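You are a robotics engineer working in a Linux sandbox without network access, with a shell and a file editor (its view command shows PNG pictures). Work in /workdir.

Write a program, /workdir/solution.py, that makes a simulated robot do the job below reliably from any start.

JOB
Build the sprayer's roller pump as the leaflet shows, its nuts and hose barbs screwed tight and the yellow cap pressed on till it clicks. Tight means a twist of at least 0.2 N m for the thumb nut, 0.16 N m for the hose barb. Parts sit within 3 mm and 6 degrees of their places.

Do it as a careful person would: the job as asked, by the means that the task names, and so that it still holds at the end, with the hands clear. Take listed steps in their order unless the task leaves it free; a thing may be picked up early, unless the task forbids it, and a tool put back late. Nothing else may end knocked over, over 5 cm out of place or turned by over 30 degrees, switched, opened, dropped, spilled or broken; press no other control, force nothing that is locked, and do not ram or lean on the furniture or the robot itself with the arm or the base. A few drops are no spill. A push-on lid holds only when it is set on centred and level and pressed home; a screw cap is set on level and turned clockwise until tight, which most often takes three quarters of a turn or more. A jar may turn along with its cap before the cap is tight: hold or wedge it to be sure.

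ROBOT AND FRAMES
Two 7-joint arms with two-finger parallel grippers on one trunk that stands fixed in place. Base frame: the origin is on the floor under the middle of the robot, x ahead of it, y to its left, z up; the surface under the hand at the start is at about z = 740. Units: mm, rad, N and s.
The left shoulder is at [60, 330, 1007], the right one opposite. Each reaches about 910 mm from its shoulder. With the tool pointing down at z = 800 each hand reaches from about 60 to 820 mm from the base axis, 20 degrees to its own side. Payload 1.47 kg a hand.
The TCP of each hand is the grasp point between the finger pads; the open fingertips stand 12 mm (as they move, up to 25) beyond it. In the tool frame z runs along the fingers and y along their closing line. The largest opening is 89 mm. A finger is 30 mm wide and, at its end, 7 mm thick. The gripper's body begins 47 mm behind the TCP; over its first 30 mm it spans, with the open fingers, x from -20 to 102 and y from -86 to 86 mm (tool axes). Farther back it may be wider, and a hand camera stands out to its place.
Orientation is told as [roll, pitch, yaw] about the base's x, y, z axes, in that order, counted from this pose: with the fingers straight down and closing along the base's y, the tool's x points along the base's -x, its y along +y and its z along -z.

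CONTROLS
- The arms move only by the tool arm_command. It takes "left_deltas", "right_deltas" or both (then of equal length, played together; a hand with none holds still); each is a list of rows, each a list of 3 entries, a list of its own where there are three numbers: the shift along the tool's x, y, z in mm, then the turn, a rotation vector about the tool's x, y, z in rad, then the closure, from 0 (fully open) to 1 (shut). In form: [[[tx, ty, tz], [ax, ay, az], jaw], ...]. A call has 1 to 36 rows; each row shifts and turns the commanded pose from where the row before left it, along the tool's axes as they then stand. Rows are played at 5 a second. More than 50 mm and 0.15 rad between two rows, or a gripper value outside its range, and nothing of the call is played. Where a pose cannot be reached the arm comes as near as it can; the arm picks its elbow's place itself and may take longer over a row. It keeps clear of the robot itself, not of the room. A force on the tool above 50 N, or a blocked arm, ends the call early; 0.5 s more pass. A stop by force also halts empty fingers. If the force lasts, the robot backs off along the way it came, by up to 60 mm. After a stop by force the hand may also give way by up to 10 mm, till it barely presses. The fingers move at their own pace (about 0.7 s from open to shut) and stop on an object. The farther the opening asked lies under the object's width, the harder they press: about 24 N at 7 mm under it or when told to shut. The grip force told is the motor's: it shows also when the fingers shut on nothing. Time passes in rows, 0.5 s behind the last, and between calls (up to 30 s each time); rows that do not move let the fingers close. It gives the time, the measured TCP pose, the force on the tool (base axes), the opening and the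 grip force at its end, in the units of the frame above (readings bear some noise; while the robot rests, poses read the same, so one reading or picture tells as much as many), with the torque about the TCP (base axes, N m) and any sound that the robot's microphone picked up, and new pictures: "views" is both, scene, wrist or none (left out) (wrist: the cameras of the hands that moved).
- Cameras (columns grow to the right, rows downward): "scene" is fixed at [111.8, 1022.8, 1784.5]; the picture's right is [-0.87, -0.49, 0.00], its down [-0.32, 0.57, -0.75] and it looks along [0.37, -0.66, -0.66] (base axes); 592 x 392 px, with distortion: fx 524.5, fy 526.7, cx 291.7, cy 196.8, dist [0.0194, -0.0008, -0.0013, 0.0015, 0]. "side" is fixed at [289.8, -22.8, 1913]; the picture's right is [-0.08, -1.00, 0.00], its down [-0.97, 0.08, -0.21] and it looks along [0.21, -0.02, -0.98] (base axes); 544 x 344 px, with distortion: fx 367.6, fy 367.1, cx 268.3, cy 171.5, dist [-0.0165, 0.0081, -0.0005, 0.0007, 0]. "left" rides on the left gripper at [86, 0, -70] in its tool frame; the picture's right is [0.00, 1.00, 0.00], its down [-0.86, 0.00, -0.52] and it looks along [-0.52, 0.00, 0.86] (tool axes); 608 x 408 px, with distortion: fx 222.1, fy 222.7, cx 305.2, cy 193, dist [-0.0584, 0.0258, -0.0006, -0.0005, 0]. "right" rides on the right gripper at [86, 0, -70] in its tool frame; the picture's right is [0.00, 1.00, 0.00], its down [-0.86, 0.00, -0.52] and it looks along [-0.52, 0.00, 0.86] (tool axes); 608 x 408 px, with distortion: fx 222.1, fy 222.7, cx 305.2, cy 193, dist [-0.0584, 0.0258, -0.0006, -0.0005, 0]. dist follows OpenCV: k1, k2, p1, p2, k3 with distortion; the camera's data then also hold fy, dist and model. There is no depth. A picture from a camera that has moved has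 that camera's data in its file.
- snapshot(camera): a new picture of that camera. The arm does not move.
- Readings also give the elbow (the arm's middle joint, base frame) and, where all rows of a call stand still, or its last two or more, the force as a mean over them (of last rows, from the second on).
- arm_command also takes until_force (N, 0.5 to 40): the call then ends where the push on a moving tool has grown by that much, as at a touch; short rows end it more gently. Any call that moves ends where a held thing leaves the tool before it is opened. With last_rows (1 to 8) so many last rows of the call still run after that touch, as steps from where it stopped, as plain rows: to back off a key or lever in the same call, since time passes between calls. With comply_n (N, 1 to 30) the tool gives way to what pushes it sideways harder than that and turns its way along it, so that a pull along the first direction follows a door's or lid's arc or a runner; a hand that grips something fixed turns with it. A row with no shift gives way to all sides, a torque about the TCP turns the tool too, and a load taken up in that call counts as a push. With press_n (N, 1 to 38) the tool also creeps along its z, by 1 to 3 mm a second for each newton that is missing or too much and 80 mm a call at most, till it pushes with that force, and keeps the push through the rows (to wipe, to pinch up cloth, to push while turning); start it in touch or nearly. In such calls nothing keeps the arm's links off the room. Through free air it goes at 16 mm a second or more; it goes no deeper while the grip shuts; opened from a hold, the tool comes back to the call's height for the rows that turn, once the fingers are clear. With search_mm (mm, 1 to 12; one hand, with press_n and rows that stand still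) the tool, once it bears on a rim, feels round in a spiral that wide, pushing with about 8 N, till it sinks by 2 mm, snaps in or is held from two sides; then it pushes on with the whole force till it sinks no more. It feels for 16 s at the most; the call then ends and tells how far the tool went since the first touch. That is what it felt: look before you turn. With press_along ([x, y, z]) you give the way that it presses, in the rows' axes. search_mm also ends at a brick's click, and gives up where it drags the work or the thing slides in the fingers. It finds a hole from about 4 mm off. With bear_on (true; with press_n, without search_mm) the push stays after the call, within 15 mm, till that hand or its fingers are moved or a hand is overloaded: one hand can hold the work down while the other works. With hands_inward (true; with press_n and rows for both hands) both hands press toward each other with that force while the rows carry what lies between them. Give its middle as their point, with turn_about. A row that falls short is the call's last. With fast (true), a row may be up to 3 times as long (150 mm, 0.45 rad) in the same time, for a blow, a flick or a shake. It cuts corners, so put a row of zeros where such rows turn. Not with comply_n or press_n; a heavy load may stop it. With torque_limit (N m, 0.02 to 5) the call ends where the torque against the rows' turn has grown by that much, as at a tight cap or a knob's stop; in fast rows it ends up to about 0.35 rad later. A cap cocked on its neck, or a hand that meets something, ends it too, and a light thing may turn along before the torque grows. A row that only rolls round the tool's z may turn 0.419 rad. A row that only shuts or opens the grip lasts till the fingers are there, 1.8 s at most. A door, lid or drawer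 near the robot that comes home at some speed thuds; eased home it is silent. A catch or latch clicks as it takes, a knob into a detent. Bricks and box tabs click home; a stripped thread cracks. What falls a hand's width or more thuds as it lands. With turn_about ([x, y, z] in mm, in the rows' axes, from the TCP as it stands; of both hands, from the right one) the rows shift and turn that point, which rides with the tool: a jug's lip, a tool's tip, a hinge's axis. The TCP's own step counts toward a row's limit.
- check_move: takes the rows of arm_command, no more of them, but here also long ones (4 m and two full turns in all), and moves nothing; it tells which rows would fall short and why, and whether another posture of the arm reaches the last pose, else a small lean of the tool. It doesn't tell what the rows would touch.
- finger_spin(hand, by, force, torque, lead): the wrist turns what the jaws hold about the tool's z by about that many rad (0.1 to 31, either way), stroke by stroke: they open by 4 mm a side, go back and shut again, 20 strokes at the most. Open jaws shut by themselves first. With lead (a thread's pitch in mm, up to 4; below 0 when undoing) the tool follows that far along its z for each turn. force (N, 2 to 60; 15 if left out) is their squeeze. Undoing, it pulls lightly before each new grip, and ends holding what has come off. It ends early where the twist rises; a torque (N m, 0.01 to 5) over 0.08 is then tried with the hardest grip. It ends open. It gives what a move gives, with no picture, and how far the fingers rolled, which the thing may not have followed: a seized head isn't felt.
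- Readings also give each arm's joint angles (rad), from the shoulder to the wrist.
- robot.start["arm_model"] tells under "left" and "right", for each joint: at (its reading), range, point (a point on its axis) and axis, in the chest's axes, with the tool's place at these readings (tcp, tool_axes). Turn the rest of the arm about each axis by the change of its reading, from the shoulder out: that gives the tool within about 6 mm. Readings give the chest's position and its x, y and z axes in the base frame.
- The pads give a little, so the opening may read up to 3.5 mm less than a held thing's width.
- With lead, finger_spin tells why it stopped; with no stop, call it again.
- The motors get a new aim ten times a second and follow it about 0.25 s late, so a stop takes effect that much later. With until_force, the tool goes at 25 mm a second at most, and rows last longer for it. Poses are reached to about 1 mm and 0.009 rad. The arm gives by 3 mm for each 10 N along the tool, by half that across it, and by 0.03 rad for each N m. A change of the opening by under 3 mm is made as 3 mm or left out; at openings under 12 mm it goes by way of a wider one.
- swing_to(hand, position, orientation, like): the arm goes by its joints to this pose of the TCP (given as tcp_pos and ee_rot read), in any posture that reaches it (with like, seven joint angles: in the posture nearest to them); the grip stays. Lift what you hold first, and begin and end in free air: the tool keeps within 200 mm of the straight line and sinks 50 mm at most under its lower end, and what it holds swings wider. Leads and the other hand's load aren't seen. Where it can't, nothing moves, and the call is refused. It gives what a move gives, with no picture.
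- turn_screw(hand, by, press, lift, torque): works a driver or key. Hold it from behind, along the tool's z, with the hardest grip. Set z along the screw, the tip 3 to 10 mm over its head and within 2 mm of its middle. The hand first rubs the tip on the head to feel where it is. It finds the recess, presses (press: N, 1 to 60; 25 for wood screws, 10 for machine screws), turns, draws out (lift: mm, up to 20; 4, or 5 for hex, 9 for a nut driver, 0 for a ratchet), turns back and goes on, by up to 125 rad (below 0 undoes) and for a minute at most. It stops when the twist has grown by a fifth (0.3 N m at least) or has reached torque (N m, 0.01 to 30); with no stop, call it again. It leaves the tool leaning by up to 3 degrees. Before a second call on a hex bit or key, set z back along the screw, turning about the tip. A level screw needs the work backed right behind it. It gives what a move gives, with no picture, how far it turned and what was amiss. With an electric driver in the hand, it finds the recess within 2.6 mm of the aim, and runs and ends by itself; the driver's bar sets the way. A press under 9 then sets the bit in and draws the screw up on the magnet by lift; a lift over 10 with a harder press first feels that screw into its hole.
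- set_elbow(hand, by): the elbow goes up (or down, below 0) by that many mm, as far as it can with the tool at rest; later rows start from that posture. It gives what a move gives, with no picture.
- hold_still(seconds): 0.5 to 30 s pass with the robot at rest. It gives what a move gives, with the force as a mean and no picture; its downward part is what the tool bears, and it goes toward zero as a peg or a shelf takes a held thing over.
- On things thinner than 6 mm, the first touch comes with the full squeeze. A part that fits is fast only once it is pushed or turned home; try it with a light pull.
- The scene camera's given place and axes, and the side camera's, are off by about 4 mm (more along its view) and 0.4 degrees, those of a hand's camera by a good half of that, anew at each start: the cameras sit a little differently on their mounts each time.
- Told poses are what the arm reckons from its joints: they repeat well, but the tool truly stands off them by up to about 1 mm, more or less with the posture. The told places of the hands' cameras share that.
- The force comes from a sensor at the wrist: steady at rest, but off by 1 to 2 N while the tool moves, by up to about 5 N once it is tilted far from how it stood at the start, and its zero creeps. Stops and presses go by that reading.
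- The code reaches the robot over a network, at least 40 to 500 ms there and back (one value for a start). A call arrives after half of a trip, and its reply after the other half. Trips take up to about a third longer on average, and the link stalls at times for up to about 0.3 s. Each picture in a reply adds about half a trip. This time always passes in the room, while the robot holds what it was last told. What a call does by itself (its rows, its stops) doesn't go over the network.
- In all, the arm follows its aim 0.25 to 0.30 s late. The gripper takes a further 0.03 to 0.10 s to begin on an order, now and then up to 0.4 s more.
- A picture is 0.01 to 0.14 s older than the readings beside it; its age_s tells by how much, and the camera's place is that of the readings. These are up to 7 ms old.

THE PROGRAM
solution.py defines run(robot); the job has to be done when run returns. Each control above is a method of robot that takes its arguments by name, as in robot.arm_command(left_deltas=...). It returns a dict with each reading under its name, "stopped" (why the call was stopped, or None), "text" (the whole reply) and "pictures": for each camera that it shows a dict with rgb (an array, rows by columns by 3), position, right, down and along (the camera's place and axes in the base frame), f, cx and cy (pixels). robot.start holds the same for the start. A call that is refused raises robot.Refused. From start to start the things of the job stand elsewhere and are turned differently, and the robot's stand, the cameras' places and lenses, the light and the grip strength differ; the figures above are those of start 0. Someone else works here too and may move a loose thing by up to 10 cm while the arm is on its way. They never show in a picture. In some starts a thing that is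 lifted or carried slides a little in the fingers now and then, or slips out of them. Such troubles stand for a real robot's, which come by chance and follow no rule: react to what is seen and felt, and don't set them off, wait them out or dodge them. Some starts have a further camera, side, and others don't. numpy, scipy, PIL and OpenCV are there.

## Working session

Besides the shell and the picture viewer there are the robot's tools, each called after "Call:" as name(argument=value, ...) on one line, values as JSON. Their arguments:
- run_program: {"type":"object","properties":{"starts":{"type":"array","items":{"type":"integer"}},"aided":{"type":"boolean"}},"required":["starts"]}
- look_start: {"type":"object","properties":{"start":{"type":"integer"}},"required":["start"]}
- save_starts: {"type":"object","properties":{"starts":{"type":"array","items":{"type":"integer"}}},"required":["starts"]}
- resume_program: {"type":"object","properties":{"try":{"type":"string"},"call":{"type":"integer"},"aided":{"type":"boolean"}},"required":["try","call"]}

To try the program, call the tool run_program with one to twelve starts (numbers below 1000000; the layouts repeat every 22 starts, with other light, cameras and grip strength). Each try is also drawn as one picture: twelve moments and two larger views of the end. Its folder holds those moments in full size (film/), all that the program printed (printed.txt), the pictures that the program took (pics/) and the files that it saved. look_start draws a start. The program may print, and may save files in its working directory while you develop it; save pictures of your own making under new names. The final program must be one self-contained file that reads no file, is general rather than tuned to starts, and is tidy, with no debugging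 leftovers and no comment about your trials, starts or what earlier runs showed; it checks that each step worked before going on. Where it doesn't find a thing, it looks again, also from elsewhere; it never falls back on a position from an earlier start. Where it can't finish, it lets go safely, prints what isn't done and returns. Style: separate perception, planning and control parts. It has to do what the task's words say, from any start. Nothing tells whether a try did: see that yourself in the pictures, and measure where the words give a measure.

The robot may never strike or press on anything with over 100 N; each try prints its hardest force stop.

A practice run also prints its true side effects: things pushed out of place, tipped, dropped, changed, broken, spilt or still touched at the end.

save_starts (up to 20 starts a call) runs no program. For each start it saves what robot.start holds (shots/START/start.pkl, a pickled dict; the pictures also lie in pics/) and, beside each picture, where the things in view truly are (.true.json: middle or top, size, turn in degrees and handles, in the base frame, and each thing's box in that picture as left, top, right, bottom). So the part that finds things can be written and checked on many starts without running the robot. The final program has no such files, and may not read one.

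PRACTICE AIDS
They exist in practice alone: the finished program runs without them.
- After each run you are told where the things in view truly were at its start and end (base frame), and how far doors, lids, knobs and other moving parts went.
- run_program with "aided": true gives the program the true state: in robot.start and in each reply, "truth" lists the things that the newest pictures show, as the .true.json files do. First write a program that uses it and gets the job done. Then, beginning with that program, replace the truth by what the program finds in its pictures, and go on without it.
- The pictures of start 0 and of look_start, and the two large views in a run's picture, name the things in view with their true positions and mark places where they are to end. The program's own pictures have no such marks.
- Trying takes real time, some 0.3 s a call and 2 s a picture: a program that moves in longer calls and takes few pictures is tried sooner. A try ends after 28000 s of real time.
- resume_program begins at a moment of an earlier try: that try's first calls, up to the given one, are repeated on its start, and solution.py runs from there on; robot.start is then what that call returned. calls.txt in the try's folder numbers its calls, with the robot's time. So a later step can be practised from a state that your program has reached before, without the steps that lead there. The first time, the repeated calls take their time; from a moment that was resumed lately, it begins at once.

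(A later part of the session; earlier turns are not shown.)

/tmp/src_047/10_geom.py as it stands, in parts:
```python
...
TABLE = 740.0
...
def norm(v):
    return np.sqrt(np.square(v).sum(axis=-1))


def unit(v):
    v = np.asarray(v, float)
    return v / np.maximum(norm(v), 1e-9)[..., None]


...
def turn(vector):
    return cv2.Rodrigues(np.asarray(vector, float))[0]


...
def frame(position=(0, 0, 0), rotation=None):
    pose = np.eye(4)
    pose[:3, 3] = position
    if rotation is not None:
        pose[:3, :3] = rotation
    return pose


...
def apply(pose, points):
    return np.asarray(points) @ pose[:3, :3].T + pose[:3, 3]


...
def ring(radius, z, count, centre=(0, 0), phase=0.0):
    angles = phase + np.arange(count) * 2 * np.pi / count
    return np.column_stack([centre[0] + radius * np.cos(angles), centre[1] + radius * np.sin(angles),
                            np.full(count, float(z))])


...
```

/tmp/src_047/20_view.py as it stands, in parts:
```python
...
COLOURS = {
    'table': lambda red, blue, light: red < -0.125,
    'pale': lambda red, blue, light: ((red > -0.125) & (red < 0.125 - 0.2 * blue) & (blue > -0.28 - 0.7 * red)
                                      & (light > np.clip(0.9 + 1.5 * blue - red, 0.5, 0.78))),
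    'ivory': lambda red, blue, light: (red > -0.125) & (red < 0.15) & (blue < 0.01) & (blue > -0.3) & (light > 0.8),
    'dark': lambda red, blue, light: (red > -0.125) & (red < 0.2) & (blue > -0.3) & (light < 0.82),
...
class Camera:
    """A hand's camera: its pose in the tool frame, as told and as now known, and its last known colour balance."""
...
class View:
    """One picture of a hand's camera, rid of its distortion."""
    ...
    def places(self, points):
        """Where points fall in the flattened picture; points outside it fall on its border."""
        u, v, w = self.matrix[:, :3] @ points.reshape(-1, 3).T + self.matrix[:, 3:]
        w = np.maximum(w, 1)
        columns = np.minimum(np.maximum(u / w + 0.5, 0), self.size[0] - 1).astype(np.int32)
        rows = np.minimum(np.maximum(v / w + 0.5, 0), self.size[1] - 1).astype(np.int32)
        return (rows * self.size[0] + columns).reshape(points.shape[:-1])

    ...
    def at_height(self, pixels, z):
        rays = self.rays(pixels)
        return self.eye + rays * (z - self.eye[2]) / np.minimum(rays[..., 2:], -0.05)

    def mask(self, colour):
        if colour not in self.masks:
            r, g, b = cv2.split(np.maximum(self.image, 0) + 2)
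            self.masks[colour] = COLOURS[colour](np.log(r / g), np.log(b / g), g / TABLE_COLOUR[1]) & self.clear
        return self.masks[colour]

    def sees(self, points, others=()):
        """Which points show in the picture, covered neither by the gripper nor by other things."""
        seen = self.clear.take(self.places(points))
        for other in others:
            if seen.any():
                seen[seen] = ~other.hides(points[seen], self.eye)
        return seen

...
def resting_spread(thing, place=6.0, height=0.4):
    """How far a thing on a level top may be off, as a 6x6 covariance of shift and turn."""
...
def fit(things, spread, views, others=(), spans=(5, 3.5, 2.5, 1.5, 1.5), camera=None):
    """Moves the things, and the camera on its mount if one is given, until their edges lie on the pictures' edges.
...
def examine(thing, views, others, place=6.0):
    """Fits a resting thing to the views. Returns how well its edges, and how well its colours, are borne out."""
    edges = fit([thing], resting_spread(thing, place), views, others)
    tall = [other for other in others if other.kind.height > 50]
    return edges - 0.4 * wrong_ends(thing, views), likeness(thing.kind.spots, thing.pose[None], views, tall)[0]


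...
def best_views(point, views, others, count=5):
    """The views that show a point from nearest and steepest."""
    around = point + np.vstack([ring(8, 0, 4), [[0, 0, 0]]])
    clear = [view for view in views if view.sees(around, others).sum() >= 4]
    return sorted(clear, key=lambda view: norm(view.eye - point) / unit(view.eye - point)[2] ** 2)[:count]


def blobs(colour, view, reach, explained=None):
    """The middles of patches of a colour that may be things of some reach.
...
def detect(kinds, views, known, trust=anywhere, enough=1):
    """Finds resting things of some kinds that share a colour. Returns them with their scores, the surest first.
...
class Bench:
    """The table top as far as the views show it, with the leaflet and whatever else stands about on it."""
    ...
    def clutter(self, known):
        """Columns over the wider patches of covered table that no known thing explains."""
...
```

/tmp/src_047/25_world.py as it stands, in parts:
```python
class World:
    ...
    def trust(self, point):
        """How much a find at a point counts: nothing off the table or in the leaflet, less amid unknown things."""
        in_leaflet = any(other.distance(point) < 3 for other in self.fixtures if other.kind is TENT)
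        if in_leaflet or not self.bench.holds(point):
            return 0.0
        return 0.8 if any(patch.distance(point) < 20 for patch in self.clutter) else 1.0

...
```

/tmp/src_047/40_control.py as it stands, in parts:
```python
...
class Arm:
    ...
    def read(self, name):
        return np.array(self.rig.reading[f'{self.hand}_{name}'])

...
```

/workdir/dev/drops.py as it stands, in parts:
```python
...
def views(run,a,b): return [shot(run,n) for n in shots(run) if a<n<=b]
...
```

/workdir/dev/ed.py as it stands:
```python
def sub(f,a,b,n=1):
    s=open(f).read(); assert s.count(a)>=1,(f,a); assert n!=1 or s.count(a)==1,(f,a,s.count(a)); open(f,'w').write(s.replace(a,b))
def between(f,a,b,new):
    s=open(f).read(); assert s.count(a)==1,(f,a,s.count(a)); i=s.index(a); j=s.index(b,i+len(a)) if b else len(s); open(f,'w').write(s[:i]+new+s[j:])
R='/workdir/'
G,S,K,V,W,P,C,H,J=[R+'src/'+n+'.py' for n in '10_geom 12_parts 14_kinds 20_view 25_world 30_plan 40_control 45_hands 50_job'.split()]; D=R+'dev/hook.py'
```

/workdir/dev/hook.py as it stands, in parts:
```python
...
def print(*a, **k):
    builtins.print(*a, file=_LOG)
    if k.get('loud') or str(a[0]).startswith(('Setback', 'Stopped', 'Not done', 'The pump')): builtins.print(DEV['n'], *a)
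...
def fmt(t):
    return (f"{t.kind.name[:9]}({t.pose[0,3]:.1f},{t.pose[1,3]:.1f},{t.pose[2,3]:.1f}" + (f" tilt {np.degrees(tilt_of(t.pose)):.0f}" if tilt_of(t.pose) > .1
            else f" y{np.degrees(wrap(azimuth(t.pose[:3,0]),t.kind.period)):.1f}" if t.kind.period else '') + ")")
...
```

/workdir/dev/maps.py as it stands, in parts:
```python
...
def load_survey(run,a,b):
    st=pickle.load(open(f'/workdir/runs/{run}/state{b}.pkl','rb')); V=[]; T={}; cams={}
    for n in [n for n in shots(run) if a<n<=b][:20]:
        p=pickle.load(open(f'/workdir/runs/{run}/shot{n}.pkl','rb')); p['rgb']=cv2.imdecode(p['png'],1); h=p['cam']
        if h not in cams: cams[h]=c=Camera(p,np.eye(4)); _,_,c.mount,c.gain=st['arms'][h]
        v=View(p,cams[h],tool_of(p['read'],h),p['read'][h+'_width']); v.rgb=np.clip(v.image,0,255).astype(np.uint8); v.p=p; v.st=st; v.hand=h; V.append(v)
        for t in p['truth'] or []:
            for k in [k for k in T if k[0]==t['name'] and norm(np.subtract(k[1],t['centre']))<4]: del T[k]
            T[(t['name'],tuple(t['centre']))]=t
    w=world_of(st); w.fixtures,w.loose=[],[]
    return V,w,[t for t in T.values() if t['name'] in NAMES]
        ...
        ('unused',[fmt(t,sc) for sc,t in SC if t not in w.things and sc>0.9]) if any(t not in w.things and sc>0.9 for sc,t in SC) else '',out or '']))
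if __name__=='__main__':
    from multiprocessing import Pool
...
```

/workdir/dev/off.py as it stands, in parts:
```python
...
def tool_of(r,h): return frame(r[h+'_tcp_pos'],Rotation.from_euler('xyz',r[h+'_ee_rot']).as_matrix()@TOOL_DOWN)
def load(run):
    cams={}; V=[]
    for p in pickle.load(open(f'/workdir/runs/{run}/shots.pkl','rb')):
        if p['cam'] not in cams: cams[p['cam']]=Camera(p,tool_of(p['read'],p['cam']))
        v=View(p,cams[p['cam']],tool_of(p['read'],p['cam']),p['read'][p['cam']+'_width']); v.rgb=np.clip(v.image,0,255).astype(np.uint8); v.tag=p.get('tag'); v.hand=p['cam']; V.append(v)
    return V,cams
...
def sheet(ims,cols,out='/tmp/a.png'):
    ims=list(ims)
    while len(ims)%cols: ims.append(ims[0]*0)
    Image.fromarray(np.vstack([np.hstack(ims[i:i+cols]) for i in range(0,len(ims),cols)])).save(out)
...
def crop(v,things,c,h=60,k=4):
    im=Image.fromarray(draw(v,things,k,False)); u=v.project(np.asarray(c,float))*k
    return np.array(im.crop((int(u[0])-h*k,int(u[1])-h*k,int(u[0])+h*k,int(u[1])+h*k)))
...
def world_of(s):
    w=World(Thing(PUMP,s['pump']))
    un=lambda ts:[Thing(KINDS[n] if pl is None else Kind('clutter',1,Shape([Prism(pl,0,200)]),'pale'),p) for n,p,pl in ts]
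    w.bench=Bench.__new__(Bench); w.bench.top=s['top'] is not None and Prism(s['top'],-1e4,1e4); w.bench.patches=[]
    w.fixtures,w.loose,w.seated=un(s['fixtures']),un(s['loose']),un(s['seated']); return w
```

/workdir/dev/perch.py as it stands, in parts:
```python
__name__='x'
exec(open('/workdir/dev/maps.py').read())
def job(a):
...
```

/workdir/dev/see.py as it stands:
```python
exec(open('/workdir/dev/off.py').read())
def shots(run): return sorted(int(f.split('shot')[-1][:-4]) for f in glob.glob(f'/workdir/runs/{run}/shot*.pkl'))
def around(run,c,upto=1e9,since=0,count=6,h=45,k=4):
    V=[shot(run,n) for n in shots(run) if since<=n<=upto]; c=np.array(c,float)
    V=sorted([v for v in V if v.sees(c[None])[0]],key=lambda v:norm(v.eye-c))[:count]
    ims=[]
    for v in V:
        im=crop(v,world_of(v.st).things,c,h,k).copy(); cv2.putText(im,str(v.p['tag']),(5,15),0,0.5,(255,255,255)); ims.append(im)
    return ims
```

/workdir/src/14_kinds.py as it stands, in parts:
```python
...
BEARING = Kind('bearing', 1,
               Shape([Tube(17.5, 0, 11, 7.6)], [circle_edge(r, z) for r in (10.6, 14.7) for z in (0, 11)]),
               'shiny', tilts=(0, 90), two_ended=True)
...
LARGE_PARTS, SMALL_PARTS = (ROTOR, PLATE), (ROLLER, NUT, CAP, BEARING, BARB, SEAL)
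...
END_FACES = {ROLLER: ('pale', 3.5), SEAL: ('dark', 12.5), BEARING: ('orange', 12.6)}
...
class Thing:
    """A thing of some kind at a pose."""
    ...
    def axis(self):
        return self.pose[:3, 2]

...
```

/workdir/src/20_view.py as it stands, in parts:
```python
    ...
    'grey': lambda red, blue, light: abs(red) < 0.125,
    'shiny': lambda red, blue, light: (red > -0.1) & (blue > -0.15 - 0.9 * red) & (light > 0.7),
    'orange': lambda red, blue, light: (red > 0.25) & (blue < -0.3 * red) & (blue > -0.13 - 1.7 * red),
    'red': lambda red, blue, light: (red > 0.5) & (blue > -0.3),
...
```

```bash
cd /workdir; for s in 309 314 320 325; do ls runs/048_start$s/state*; grep -n "== state" runs/048_start$s/log.txt; done; cat dev/hook.py | head -80
```

```text
runs/048_start309/state121.pkl
runs/048_start309/state77.pkl
runs/048_start314/state117.pkl
runs/048_start314/state73.pkl
runs/048_start320/state115.pkl
runs/048_start320/state72.pkl
runs/048_start325/state119.pkl
runs/048_start325/state74.pkl

import pickle, time, traceback, os, builtins
_LOG = open('log.txt', 'w', buffering=1)
def print(*a, **k):
    builtins.print(*a, file=_LOG)
    if k.get('loud') or str(a[0]).startswith(('Setback', 'Stopped', 'Not done', 'The pump')): builtins.print(DEV['n'], *a)
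np.set_printoptions(precision=2, suppress=True, linewidth=200)
PARTS = LARGE_PARTS + SMALL_PARTS
KINDS = {k.name: k for k in PARTS + (PUMP, ROLLER_RACK, ROTOR_BLOCK, TENT)}
NAMES = {'slotted rotor': ROTOR, 'pump roller': ROLLER, 'end plate': PLATE, 'shaft seal': SEAL, 'pump bearing': BEARING, 'thumb nut': NUT, 'hose barb': BARB, 'shaft cap': CAP}
DEV = dict(n=0, truth=[], cpu=time.process_time(), b=None)
def fmt(t):
    return (f"{t.kind.name[:9]}({t.pose[0,3]:.1f},{t.pose[1,3]:.1f},{t.pose[2,3]:.1f}" + (f" tilt {np.degrees(tilt_of(t.pose)):.0f}" if tilt_of(t.pose) > .1
            else f" y{np.degrees(wrap(azimuth(t.pose[:3,0]),t.kind.period)):.1f}" if t.kind.period else '') + ")")
def true_of(thing):
    c = [t for t in DEV['truth'] if NAMES.get(t['name']) is thing.kind]
    return min(c, key=lambda t: norm(thing.middle - t['centre']), default=None)
def note(tag, thing, *more):
    t = true_of(thing)
    print('   #', tag, fmt(thing), *[f'{m:.2f}' if isinstance(m, float) else m for m in more],
          *(['err', thing.middle - t['centre'], 'tilt', t['tilt'], 'yaw', t['yaw']] if t else []))
def pack(ts): return [(t.kind.name, t.pose, t.kind.shape.solids[0].plan if t.kind.name == 'clutter' else None) for t in ts]
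def state(b):
    w = b.world; h = b.hands.hold
    return dict(n=DEV['n'], start={k: v for k, v in b.rig.reading.items() if k not in ('pictures', 'truth')}, pump=w.pump.pose, top=w.bench.top.plan if w.bench else None,
        fixtures=pack(w.fixtures), loose=pack(w.loose), seated=pack(w.seated), seats=[SEATS.index(s) for s in b.open_seats], hand=b.hands.arm.hand,
        surveys=b.surveys, stale=b.map_stale, settled=b.rollers_settled, hold=h and (h.thing.kind.name, h.in_tool, h.width), shunned=b.planner.shunned,
        arms={h: (a.aim, a.opening, a.camera.mount, a.camera.gain) for h, a in b.rig.arms.items()})
_call = Rig.call
def call(self, control, **a):
    DEV['n'] += 1; cpu = time.process_time() - DEV['cpu']
    try: r = _call(self, control, **a)
    except Setback as e: print(DEV['n'], 'REFUSED', e, a); raise
    if 'truth' in r and r.get('pictures'):
        for t in r['truth']:
            old = DEV.setdefault('all', [])
            if DEV['n'] > 60 and not any(o['name'] == t['name'] and norm(np.subtract(o['centre'], t['centre'])) < 5 for o in old) and not (DEV['b'] and DEV['b'].hands.hold and NAMES[t['name']] is DEV['b'].hands.hold.thing.kind and norm(DEV['b'].hands.arm.tool[:3, 3] - t['centre']) < 70):
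                if not (DEV['b'] and any(norm(k.middle - t['centre']) < 8 for k in DEV['b'].world.things)): print('   # TRUE NEW', DEV['n'], t['name'], t['centre'], t['tilt'])
            old.append(t) if not any(o['name'] == t['name'] and norm(np.subtract(o['centre'], t['centre'])) < 5 for o in old) else None
        DEV['truth'] = r['truth']
    h = a.get('hand') or a.get('camera') or ('left' if 'left_deltas' in a else 'right'); arm = self.arms[h]
    if control == 'snapshot':
        p = dict(r['pictures'][h]); p.update(tag=DEV['n'], cam=h, truth=r.get('truth'), read={k: v for k, v in self.reading.items() if k not in ('pictures', 'text', 'truth', 'arm_model')})
        p['st'] = DEV['b'] and state(DEV['b']); p['png'] = cv2.imencode('.png', p.pop('rgb'))[1]
        pickle.dump(p, open(f"shot{DEV['n']}.pkl", 'wb'))
    else:
        opts = {k: v for k, v in a.items() if k not in ('hand', 'position', 'orientation', 'like', 'press_along') and 'deltas' not in k}
        extra = {k: (v.replace('the force on the tool changed by as much as was asked', 'touch').split('; the commanded')[0] if isinstance(v, str) else v) for k, v in r.items() if not k.startswith(('left_', 'right_', 'chest', 'left joints', 'right joints', 'stopped in')) and k not in ('text', 't', 'pictures', 'truth') and v}
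        print(DEV['n'], h[0], control[:5], len(a.get(h + '_deltas', [])) or '', opts or '', f"t{r['t']:.0f}", arm.read('tcp_pos'), 'F', arm.read('contact_force'), 'w', arm.width, 'g', arm.read('grasp_force'), 'tw %.2f' % arm.twist, extra or '', f'cpu{cpu:.1f}' if cpu > 1 else '')
    DEV['cpu'] = time.process_time()
    return r
Rig.call = call
def wrap_(cls, name, after):
    f = getattr(cls, name)
    def g(self, *a, **k):
        r = f(self, *a, **k); after(self, r, *a, **k); return r
    setattr(cls, name, g)
_advance = Builder.advance
def advance(b):
    DEV['b'] = b; pickle.dump(state(b), open(f"state{DEV['n']}.pkl", 'wb')); print('== state', DEV['n'], 'next', b.open_seats[0].kind.name, len(b.open_seats))
    if b.open_seats[0].kind.name == UNTIL or DEV.setdefault('moves', 0) >= MOVES: raise KeyboardInterrupt
    DEV['moves'] += 1
    _advance(b)
Builder.advance = advance
wrap_(World, 'map_bench', lambda w, r, v: print('   # map', [fmt(t) for t in w.things], 'lack', {k.name: w.lacking(k) for k in PARTS if w.lacking(k)}))
_fp = find_perched
def find_perched(*a):
    r = _fp(*a); note('perched', r[0], float(r[1])); return r
wrap_(World, 'locate_pump', lambda w, r, *a: note('pump', w.pump, r, *[fmt(t) for t in w.seated if t.kind in (ROTOR, PLATE)]))
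wrap_(Planner, 'plan', lambda P, r, *a: r and print('   # plan', r.hand, fmt(r.thing), 'lean %.0f face %.0f open %.0f/%.0f cost %.1f' % (np.degrees(np.arcsin(r.grasp.tool[2, 0])), np.degrees(azimuth(r.grasp.tool[:3, 0])), r.grasp.opening, r.grasp.width, r.cost), '->', r.seat.index if r.seat else r.release[:3, 3]))
def confirm(w, thing, views, _f=World.confirm):
    t = Thing(thing.kind, thing.pose); sc = fit([t], resting_spread(t, 3.0), views, w.besides(thing)); note(f"A {DEV['n']}", t, float(sc), 'moved', t.middle - thing.middle)
    return _f(w, thing, views)
World.confirm = confirm
wrap_(World, 'end_face_share', lambda w, r, thing, views: note('top', thing, float(r)))
def check_hold(H, view, _f=Hands.check_hold):
    th = Thing(H.hold.thing.kind, view.tool @ H.hold.in_tool); R = view.tool[:3, :3]; t = true_of(th); out = []
    for pr in ((1, .2, .005), (3, 5, .1)):
        s, e = H.hold.seen(view, H.world.things, *pr); out += ['|', (s.middle - th.middle) @ R, np.degrees(turn_of(s.pose[:3, :3] @ th.pose[:3, :3].T) @ R).round(1), '%.2f' % e]
    print('   # held', DEV['n'], th.kind.name[:5], *out, *(['true', (t['centre'] - th.middle) @ R, 'tilt', t['tilt']] if t else []))
```

```bash
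cd /workdir; cat > /tmp/edge.py <<'E'
src=open('/workdir/dev/maps.py').read().split("if __name__")[0]; exec(src)
def edge_sets():
  for run,(a,b) in {'048_start309':(77,121),'048_start314':(73,117),'048_start320':(72,115),'048_start325':(74,119)}.items():
    for lo in (a,b):
        V=[];T=None;cams={}
        ns=[n for n in shots(run) if n>lo][:20]
        st=pickle.load(open(f'/workdir/runs/{run}/shot{ns[-1]}.pkl','rb'))['st']
        for n in ns:
            p=pickle.load(open(f'/workdir/runs/{run}/shot{n}.pkl','rb')); p['rgb']=cv2.imdecode(p['png'],1); h=p['cam']
            if h not in cams: cams[h]=c=Camera(p,np.eye(4)); _,_,c.mount,c.gain=st['arms'][h]
            v=View(p,cams[h],tool_of(p['read'],h),p['read'][h+'_width']); v.rgb=np.clip(v.image,0,255).astype(np.uint8); v.p=p; v.st=st; v.hand=h; V.append(v)
            for t in p['truth'] or []:
                if t['name']=='pump bearing': T=t
        yield run,lo,V,world_of(st),T
if __name__=='__main__':
  ims=[]
  for run,lo,V,w,t in edge_sets():
    if not t: print(run,'no truth'); continue
    c=np.array(t['centre']); print(run,lo,t['centre'],t['tilt'],t['yaw'])
    if lo>100: continue
    B=best_views(c,V,[],5)
    row=[];r2=[]
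    for v in B:
        row.append(crop(v,[],c,30,4))
        v.rgb=np.clip(v.mask('shiny')[...,None]*np.array([200,200,200])+v.mask('orange')[...,None]*np.array([155,0,0])+v.mask('dark')[...,None]*np.array([0,0,155]),0,255).astype(np.uint8)
        r2.append(crop(v,[],c,30,4))
    ims+=row+[row[0]*0]*(5-len(row))+r2+[row[0]*0]*(5-len(row))
  sheet([cv2.resize(i,None,fx=.7,fy=.7) for i in ims],10)
E
python /tmp/edge.py
```

```text
048_start309 77 [668.0, 284.0, 758.0] 90 45.0
048_start309 121 [668.0, 284.0, 758.0] 90 45.0
048_start314 73 [638.0, 389.0, 758.0] 90 150.0
048_start314 117 [638.0, 389.0, 758.0] 90 150.0
048_start320 72 [671.0, 319.0, 758.0] 90 180.0
048_start320 115 [671.0, 319.0, 758.0] 90 180.0
048_start325 74 [323.0, 105.0, 758.0] 90 -60.0
048_start325 119 [323.0, 105.0, 758.0] 90 -60.0
```

View /tmp/a.png

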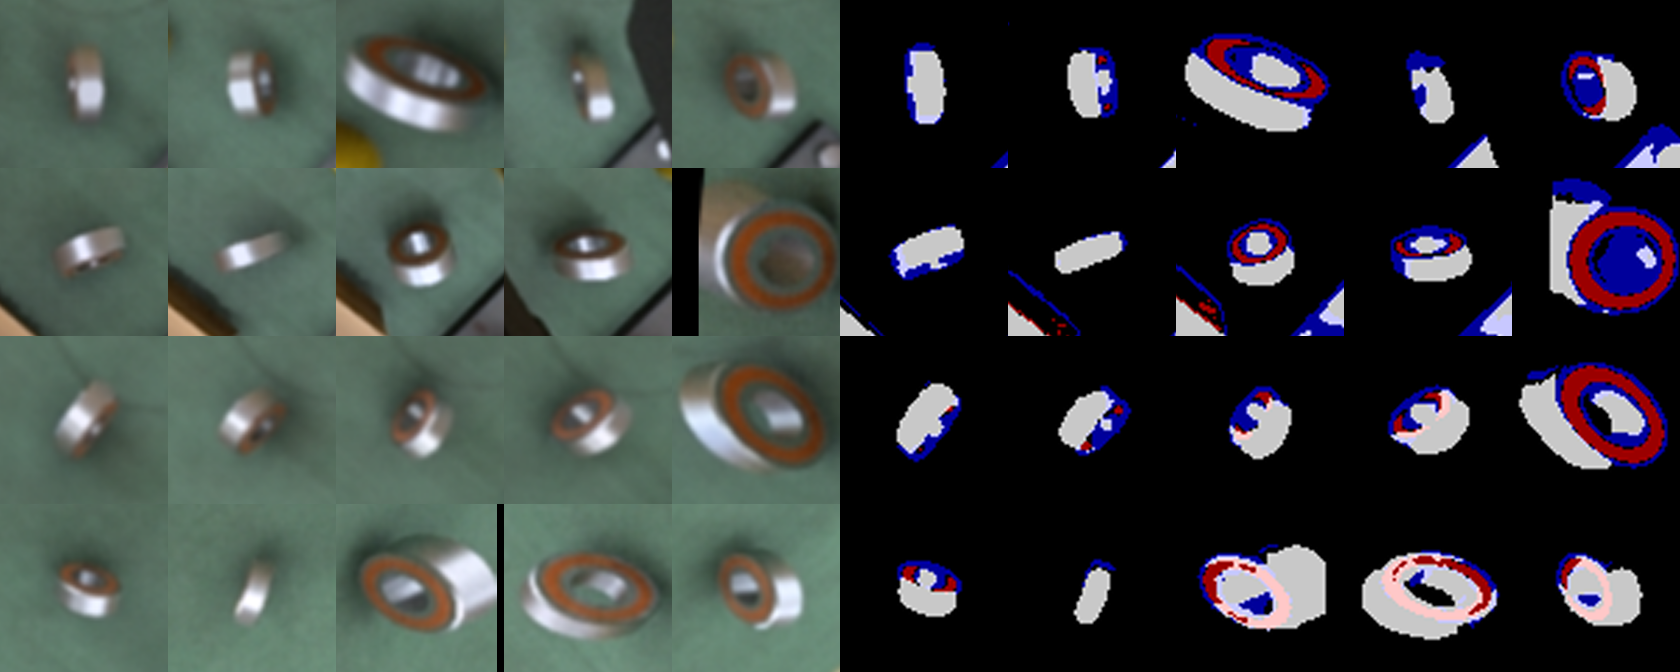

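```bash
cd /workdir; cat > /tmp/edge2.py <<'E'
exec(open('/tmp/edge.py').read().split("if __name__")[0].replace('src=open','SRC=open').replace('exec(src)','exec(SRC)')) if 0 else None
__name__='x'; exec(open('/tmp/edge.py').read())
if len(sys.argv)>1: exec(sys.argv[1])
for run,lo,V,w,t in edge_sets():
    c=np.array(t['centre']); w.loose=[x for x in w.loose if x.kind is not BEARING]
    w.bench=Bench(V); w.fixtures=[f for f in w.fixtures if f.kind.name!='clutter']; w.clutter=w.bench.clutter([x for x in w.things if x.kind not in SMALL_PARTS])
    r=detect([BEARING],V,w.things,w.trust,1)
    B=best_views(c,V,w.things)
    best=None
    for yaw in np.radians(np.arange(0,180,10)):
        R=turn(Z*yaw)@turn(Y*np.pi/2); th=Thing(BEARING,frame(c-R[:,2]*5.5,R)); e=examine(th,B,w.things)
        if best is None or sum(e)>sum(best[0]): best=e,th
    print(run,lo,[(fmt(x,s),round(norm(x.middle-c),1)) for s,x in r],'| oracle',np.round(best[0],2),'trust',w.trust(c),'seeds',sum(norm(v.at_height(p,TABLE+17)-c)<20 for v in V for p in blobs('shiny',v,BEARING.shape.reach)))
E
python /tmp/edge2.py
```

```text
048_start309 77 [('bearin[1.02](664.0,287.3,757.3 tilt 90)', np.float64(0.8)), ('bearin[0.90](940.9,694.8,740.1)', np.float64(493.3)), ('bearin[0.88](587.4,330.8,781.8 tilt 90)', np.float64(91.6)), ('bearin[0.86](574.9,422.7,757.9 tilt 92)', np.float64(165.4)), ('bearin[0.81](529.7,136.4,765.2 tilt 88)', np.float64(200.7)), ('bearin[0.78](908.1,-393.1,757.5 tilt 90)', np.float64(716.3)), ('bearin[0.73](532.0,181.0,757.6 tilt 91)', np.float64(175.0)), ('bearin[0.73](587.0,298.7,781.8 tilt 90)', np.float64(80.4)), ('bearin[0.72](637.9,417.9,757.2 tilt 89)', np.float64(131.9)), ('bearin[0.71](524.7,334.2,764.3)', np.float64(152.2)), ('bearin[0.70](915.6,-383.1,757.4 tilt 90)', np.float64(710.4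))] | oracle [0.47 0.39] trust 1.0 seeds 13
048_start309 121 [('bearin[0.98](584.5,295.3,782.2 tilt 94)', np.float64(82.3)), ('bearin[0.95](628.5,411.6,757.5 tilt 91)', np.float64(128.1)), ('bearin[0.91](664.1,288.1,757.2 tilt 91)', np.float64(0.9)), ('bearin[0.85](545.8,295.3,781.8 tilt 90)', np.float64(130.3))] | oracle [0.54 0.38] trust 1.0 seeds 11
048_start314 73 [('bearin[0.98](522.1,379.3,782.1 tilt 93)', np.float64(119.3)), ('bearin[0.98](594.2,386.9,781.8 tilt 90)', np.float64(54.8)), ('bearin[0.93](641.1,394.5,757.9 tilt 90)', np.float64(0.8)), ('bearin[0.89](533.5,233.9,757.2 tilt 89)', np.float64(190.1)), ('bearin[0.88](531.6,238.2,765.4 tilt 88)', np.float64(183.7)), ('bearin[0.81](510.0,409.2,781.9 tilt 91)', np.float64(137.2)), ('bearin[0.80](533.7,273.8,757.3 tilt 89)', np.float64(159.1)), ('bearin[0.80](582.2,30.3,772.3 tilt 89)', np.float64(368.7)), ('bearin[0.76](908.8,-290.0,757.6 tilt 90)', np.float64(728.6)), ('bearin[0.71](668.2,90.3,757.2 tilt 89)', np.float64(301.9))] | oracle [0.54 0.28] trust 1.0 seeds 12
048_start314 117 [('bearin[1.11](595.7,-15.8,771.9 tilt 87)', np.float64(406.8)), ('bearin[0.98](578.2,376.5,781.6 tilt 89)', np.float64(60.7)), ('bearin[0.94](641.9,394.0,757.5 tilt 91)', np.float64(1.4)), ('bearin[0.89](510.6,404.1,781.8 tilt 90)', np.float64(135.8)), ('bearin[0.86](531.5,168.2,757.0 tilt 88)', np.float64(247.5)), ('bearin[0.84](359.4,251.8,757.5 tilt 90)', np.float64(315.3)), ('bearin[0.78](590.6,392.2,782.0 tilt 91)', np.float64(48.3)), ('bearin[0.73](902.6,806.1,757.6 tilt 90)', np.float64(492.2)), ('bearin[0.72](668.3,90.2,757.4 tilt 89)', np.float64(301.8)), ('bearin[0.71](910.9,799.5,757.5 tilt 90)', np.float64(487.7))] | oracle [0.57 0.32] trust 1.0 seeds 10
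048_start320 72 [('bearin[0.98](482.4,186.0,782.0 tilt 92)', np.float64(234.5)), ('bearin[0.98](494.4,191.6,781.7 tilt 89)', np.float64(223.9)), ('bearin[0.96](669.7,324.7,757.4 tilt 90)', np.float64(1.7)), ('bearin[0.93](443.7,205.6,781.8 tilt 90)', np.float64(259.0)), ('bearin[0.85](908.4,-402.7,757.6 tilt 90)', np.float64(759.6)), ('bearin[0.82](667.5,13.7,757.4 tilt 90)', np.float64(305.3)), ('bearin[0.82](532.2,59.8,757.2 tilt 90)', np.float64(296.7)), ('bearin[0.79](531.9,24.0,757.4 tilt 90)', np.float64(328.5)), ('bearin[0.79](475.4,254.6,781.8 tilt 90)', np.float64(202.3)), ('bearin[0.77](585.7,-22.5,757.3 tilt 90)', np.float64(357.2)), ('bearin[0.77](477.5,245.1,781.8 tilt 90)', np.float64(203.8)), ('bearin[0.73](655.3,227.8,757.4 tilt 91)', np.float64(97.9)), ('bearin[0.72](913.7,-381.4,757.5 tilt 90)', np.float64(741.0))] | oracle [0.45 0.46] trust 1.0 seeds 12
048_start320 115 [('bearin[0.98](482.3,186.0,782.1 tilt 94)', np.float64(234.4)), ('bearin[0.94](753.2,536.9,757.7 tilt 92)', np.float64(232.1)), ('bearin[0.88](443.1,205.3,781.8 tilt 90)', np.float64(259.6)), ('bearin[0.84](671.4,324.8,756.8 tilt 90)', np.float64(1.3)), ('bearin[0.75](911.4,-396.8,757.3 tilt 91)', np.float64(752.7)), ('bearin[0.72](656.0,227.1,757.5 tilt 90)', np.float64(98.5)), ('bearin[0.71](422.6,202.7,764.3)', np.float64(274.5))] | oracle [0.54 0.34] trust 1.0 seeds 13
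048_start325 74 [('bearin[1.06](598.0,547.0,757.3 tilt 94)', np.float64(515.6)), ('bearin[1.02](327.7,105.8,757.8 tilt 88)', np.float64(1.9)), ('bearin[0.95](565.6,572.1,757.6 tilt 90)', np.float64(521.8)), ('bearin[0.91](587.8,330.5,781.8 tilt 90)', np.float64(352.8)), ('bearin[0.90](531.8,60.4,757.5 tilt 92)', np.float64(208.1)), ('bearin[0.88](912.5,-395.4,757.6 tilt 91)', np.float64(768.9)), ('bearin[0.81](532.7,25.2,757.5 tilt 90)', np.float64(219.3)), ('bearin[0.77](909.3,-387.0,757.8 tilt 91)', np.float64(760.6)), ('bearin[0.77](941.2,685.4,740.0)', np.float64(848.0)), ('bearin[0.77](525.8,340.6,764.3)', np.float64(311.1)), ('bearin[0.77](585.8,293.4,781.8 tilt 90)', np.float64(328.1)), ('bearin[0.76](531.8,362.5,781.8 tilt 90)', np.float64(328.0))] | oracle [0.6  0.56] trust 1.0 seeds 5
048_start325 119 [('bearin[0.99](622.7,547.3,757.5 tilt 92)', np.float64(530.9)), ('bearin[0.95](325.6,106.7,756.5 tilt 89)', np.float64(2.7)), ('bearin[0.93](532.3,85.0,757.5 tilt 91)', np.float64(204.8)), ('bearin[0.91](586.5,305.3,781.8 tilt 90)', np.float64(336.4)), ('bearin[0.90](530.0,134.4,765.4 tilt 90)', np.float64(213.5)), ('bearin[0.75](913.2,-386.8,757.5 tilt 90)', np.float64(763.8)), ('bearin[0.73](532.1,176.6,757.5 tilt 90)', np.float64(215.9)), ('bearin[0.72](900.2,707.3,757.5 tilt 90)', np.float64(830.6))] | oracle [0.56 0.58] trust 1.0 seeds 9
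```

```bash
cd /workdir; cat > /tmp/edge3.py <<'E'
__name__='x'; exec(open('/tmp/edge.py').read())
def wrong_faces(thing, views):
    wrong, weights = 0.0, 0.1
    colour, radius = END_FACES[thing.kind]
    for z, outward in ((0, -1), (thing.kind.height, 1)):
        points = apply(thing.pose, ring(radius, z, 12))
        for view in views:
            weight = max(0.0, outward * unit(view.eye - points.mean(axis=0)) @ thing.axis - 0.3) * view.sees(points).all()
            wrong, weights = wrong + weight * (view.mask(colour).take(view.places(points)).mean() < 0.4), weights + weight
    return (wrong+0.1) / weights
_ex=examine
def examine(thing, views, others, place=6.0):
    e,c=_ex(thing,views,others,place)
    if thing.kind is BEARING: e-=0.4*wrong_faces(thing,views)
    return e,c
COLOURS['shiny']=lambda red, blue, light: (red > -0.1) & (blue > -0.15 - 1.2 * red) & (light > np.clip(0.7-0.8*red,0.35,0.7))
for run,lo,V,w,t in edge_sets():
    c=np.array(t['centre']); w.loose=[x for x in w.loose if x.kind is not BEARING]
    w.bench=Bench(V); w.fixtures=[f for f in w.fixtures if f.kind.name!='clutter']; w.clutter=w.bench.clutter([x for x in w.things if x.kind not in SMALL_PARTS])
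    r=detect([BEARING],V,w.things,w.trust,1)
    print(run,lo,[(fmt(x,s),int(norm(x.middle-c))) for s,x in r][:4])
E
python /tmp/edge3.py
```

```text
048_start309 77 [('bearin[0.95](664.0,287.3,757.3 tilt 90)', 0)]
048_start309 121 [('bearin[0.93](664.1,288.1,757.2 tilt 91)', 0)]
048_start314 73 [('bearin[0.98](583.2,392.2,781.8 tilt 90)', 54), ('bearin[0.96](640.8,394.9,758.1 tilt 90)', 1), ('bearin[0.79](548.1,30.4,772.4 tilt 89)', 375)]
048_start314 117 [('bearin[1.06](641.8,394.1,757.5 tilt 91)', 1)]
048_start320 72 [('bearin[1.09](669.9,324.7,757.3 tilt 90)', 1), ('bearin[0.85](494.4,191.6,781.7 tilt 89)', 223), ('bearin[0.78](489.0,186.9,782.2 tilt 94)', 228)]
048_start320 115 [('bearin[1.07](671.4,324.8,756.6 tilt 90)', 1), ('bearin[0.78](488.9,187.2,782.2 tilt 94)', 228)]
048_start325 74 [('bearin[1.05](327.7,105.8,757.7 tilt 89)', 1)]
048_start325 119 [('bearin[1.03](327.4,106.9,756.3 tilt 89)', 1)]
```

```bash
cd /workdir; python - <<'E'
exec(open('/workdir/dev/ed.py').read())
sub(V,'''    'shiny': lambda red, blue, light: (red > -0.1) & (blue > -0.15 - 0.9 * red) & (light > 0.7),
''','''    'shiny': lambda red, blue, light: (red > -0.1) & (blue > -0.15 - 1.2 * red) & (light > 0.7 - 0.8 * red.clip(0, 0.4)),
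''')
sub(V,'''def examine(thing, views, others, place=6.0):
    """Fits a resting thing to the views. Returns how well its edges, and how well its colours, are borne out."""
    edges = fit([thing], resting_spread(thing, place), views, others)
''','''def missing_shields(bearing, views):
    """How strongly the views fail to show the coloured shields on a bearing's faces: 0 to 1."""
    missing, weights, (colour, radius) = 0.1, 0.1, END_FACES[BEARING]
    for (z, outward), view in itertools.product(((0, -1), (BEARING.height, 1)), views):
        rim = apply(bearing.pose, ring(radius, z, 12))
        weight = max(0.0, outward * unit(view.eye - rim.mean(axis=0)) @ bearing.axis - 0.3) * view.sees(rim).all()
        missing, weights = missing + weight * (view.mask(colour).take(view.places(rim)).mean() < 0.4), weights + weight
    return missing / weights


def examine(thing, views, others, place=6.0):
    """Fits a resting thing to the views. Returns how well its edges, and how well its colours, are borne out."""
    edges = fit([thing], resting_spread(thing, place), views, others)
    if thing.kind is BEARING and abs(thing.axis[2]) < 0.5:
        edges -= 0.4 * missing_shields(thing, views)
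''')
E
awk 'length>120' src/*.py; ls runs | sed 's/_.*//' | uniq -c | tr '\n' ' '; for d in runs/0[2-4]*; do [ -f $d/log.txt ] && ls $d | grep -q shot && echo -n "$(basename $d) "; done
```

```text
    'shiny': lambda red, blue, light: (red > -0.1) & (blue > -0.15 - 1.2 * red) & (light > 0.7 - 0.8 * red.clip(0, 0.4)),
      1 003       1 004       1 005      10 006       1 007       1 008       1 009       1 010       1 011       1 012       1 013       1 014       1 015      12 016       1 017       2 018       1 019       1 020       1 021       1 022       1 023       1 024       6 025       5 026       1 027      10 028      12 032      10 033       1 034       4 035       8 036       1 037       1 038       1 039      12 040      12 041       6 042      12 043       6 044       6 045       1 046       1 047       4 048 020_start33 021_start33 022_start33 023_start33 024_start33 025_start23 025_start24 025_start25 025_start26 025_start27 025_start28 026_start29 026_start30 026_start31 026_start32 026_start34 027_start31 028_start35 028_start36 028_start37 028_start38 028_start39 028_start40 028_start41 028_start42 028_start43 028_start44 032_start101 032_start107 032_start109 032_start118 032_start119 032_start136 032_start143 032_start144 032_start146 032_start148 032_start149 032_start150 033_start107 033_start122 033_start146 033_start148 033_start205 033_start206 033_start207 033_start208 033_start209 033_start210 035_start208 035_start210 035_start230 035_start232 036_start160 036_start161 036_start162 036_start163 036_start164 036_start165 036_start166 036_start167 040_start146 040_start168 040_start169 040_start170 040_start171 040_start172 040_start173 040_start174 040_start175 040_start205 040_start206 040_start232 042_start320 042_start321 042_start322 042_start323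 042_start324 042_start325 043_start308 043_start311 043_start326 043_start327 043_start328 043_start329 043_start330 043_start333 043_start336 043_start338 043_start340 043_start344 044_start308 044_start311 044_start313 044_start317 044_start322 044_start326 045_start308 045_start311 045_start313 045_start317 045_start322 045_start326 046_start326 047_start313 048_start309 048_start314 048_start320 048_start325 
```

```bash
cd /workdir; python - <<'E'
exec(open('/workdir/dev/ed.py').read())
sub(V,'''    'shiny': lambda red, blue, light: (red > -0.1) & (blue > -0.15 - 1.2 * red) & (light > 0.7 - 0.8 * red.clip(0, 0.4)),
''','''    'shiny': lambda red, blue, light: ((red > -0.1) & (blue > -0.15 - 1.2 * red)
                                       & (light > np.clip(0.7 - 0.8 * red, 0.35, 0.7))),
''')
E
awk 'length>120' src/*.py; (time python dev/maps.py '043*,040*,036*,032*') > /tmp/maps_new.txt 2>&1 &
sleep 575; cat /tmp/maps_new.txt | cut -c1-260
```

```text
32_start101 0 30s e0.7    
32_start101 45 26s e0.9    
32_start101 226 89s e1.4 {'thumb nut': 1, 'hose barb': 1} ['seal[1.01](930.8,-496.7,757.2 tilt 90)'] ('unused', ['seal[0.98](574.7,208.6,765.4 tilt 91)']) ['seal true [575.  84. 838.] 138 got None', 'thumb nut true [580. 134. 836.] 90 got None']
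32_start101 304 99s e0.0 {'thumb nut': 1, 'bearing': 1} ['seal[0.99](574.5,208.3,765.5 tilt 91)'] ('unused', ['seal[0.98](930.1,-495.2,757.3 tilt 90)']) 
32_start107 0 20s e1.0   ('unused', ['seal[0.91](616.3,120.4,765.2 tilt 90)']) 
32_start107 53 80s e1.1 {'rotor': 1}   ['rotor true [650.  50. 808.] 0 got None']
32_start109 0 20s e1.7   ('unused', ['seal[0.98](778.0,400.3,757.3 tilt 90)']) 
32_start109 164 84s e1.8 {'thumb nut': 1, 'seal': 1}  ('unused', ['seal[0.90](674.9,19.9,765.1 tilt 88)']) ['seal true [614.  50. 827.] 180 got None', 'thumb nut true [648.  23. 836.] 90 got None']
32_start109 256 116s e2.8 {'thumb nut': 2, 'cap': 1, 'bearing': 1} ['seal[1.02](672.6,21.2,757.3 tilt 90)']  ['roller true [ 844. -348.  762.] 0 got roller(843.2,-351.1,740.0)', 'seal true [618.  52. 827.] 180 got None', 'bearing true [595.  37. 841.] 90 got N
32_start118 0 33s e1.1    
32_start118 163 161s e1.7 {'roller': 1, 'seal': 1}  ('unused', ['roller[0.98](583.5,465.6,749.4 tilt 90)', 'roller[0.97](893.7,832.4,749.5 tilt 90)', 'bearin[0.98](581.2,409.5,781.7 tilt 89)']) ['roller true [ 273. -669.   10.] 90 got None', 'seal true [599. 1
32_start118 270 138s e2.3 {'roller': 2, 'thumb nut': 1, 'seal': 1}  ('unused', ['roller[0.98](253.0,-376.7,749.5 tilt 90)', 'hose b[1.01](926.2,-397.6,756.4 tilt 97)', 'seal[0.98](928.4,-393.1,757.3 tilt 90)', 'seal[0.96](557.6,266.4,765.5 tilt 91)', 'seal[0.9
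32_start119 0 28s e1.3   ('unused', ['seal[0.93](558.5,166.5,765.3 tilt 90)']) 
32_start119 99 62s e1.5 {'roller': 1}  ('unused', ['roller[0.91](905.5,684.9,749.6 tilt 90)', 'roller[0.90](913.7,-403.5,749.6 tilt 90)']) ['roller true [578. 123. 792.] 0 got None']
32_start119 176 57s e1.5 {'roller': 2}  ('unused', ['seal[0.94](555.0,163.4,765.3 tilt 90)']) ['roller true [566. 118. 837.] 4 got None', 'roller true [585. 120. 836.] 0 got None']
32_start136 0 23s e0.6    
```

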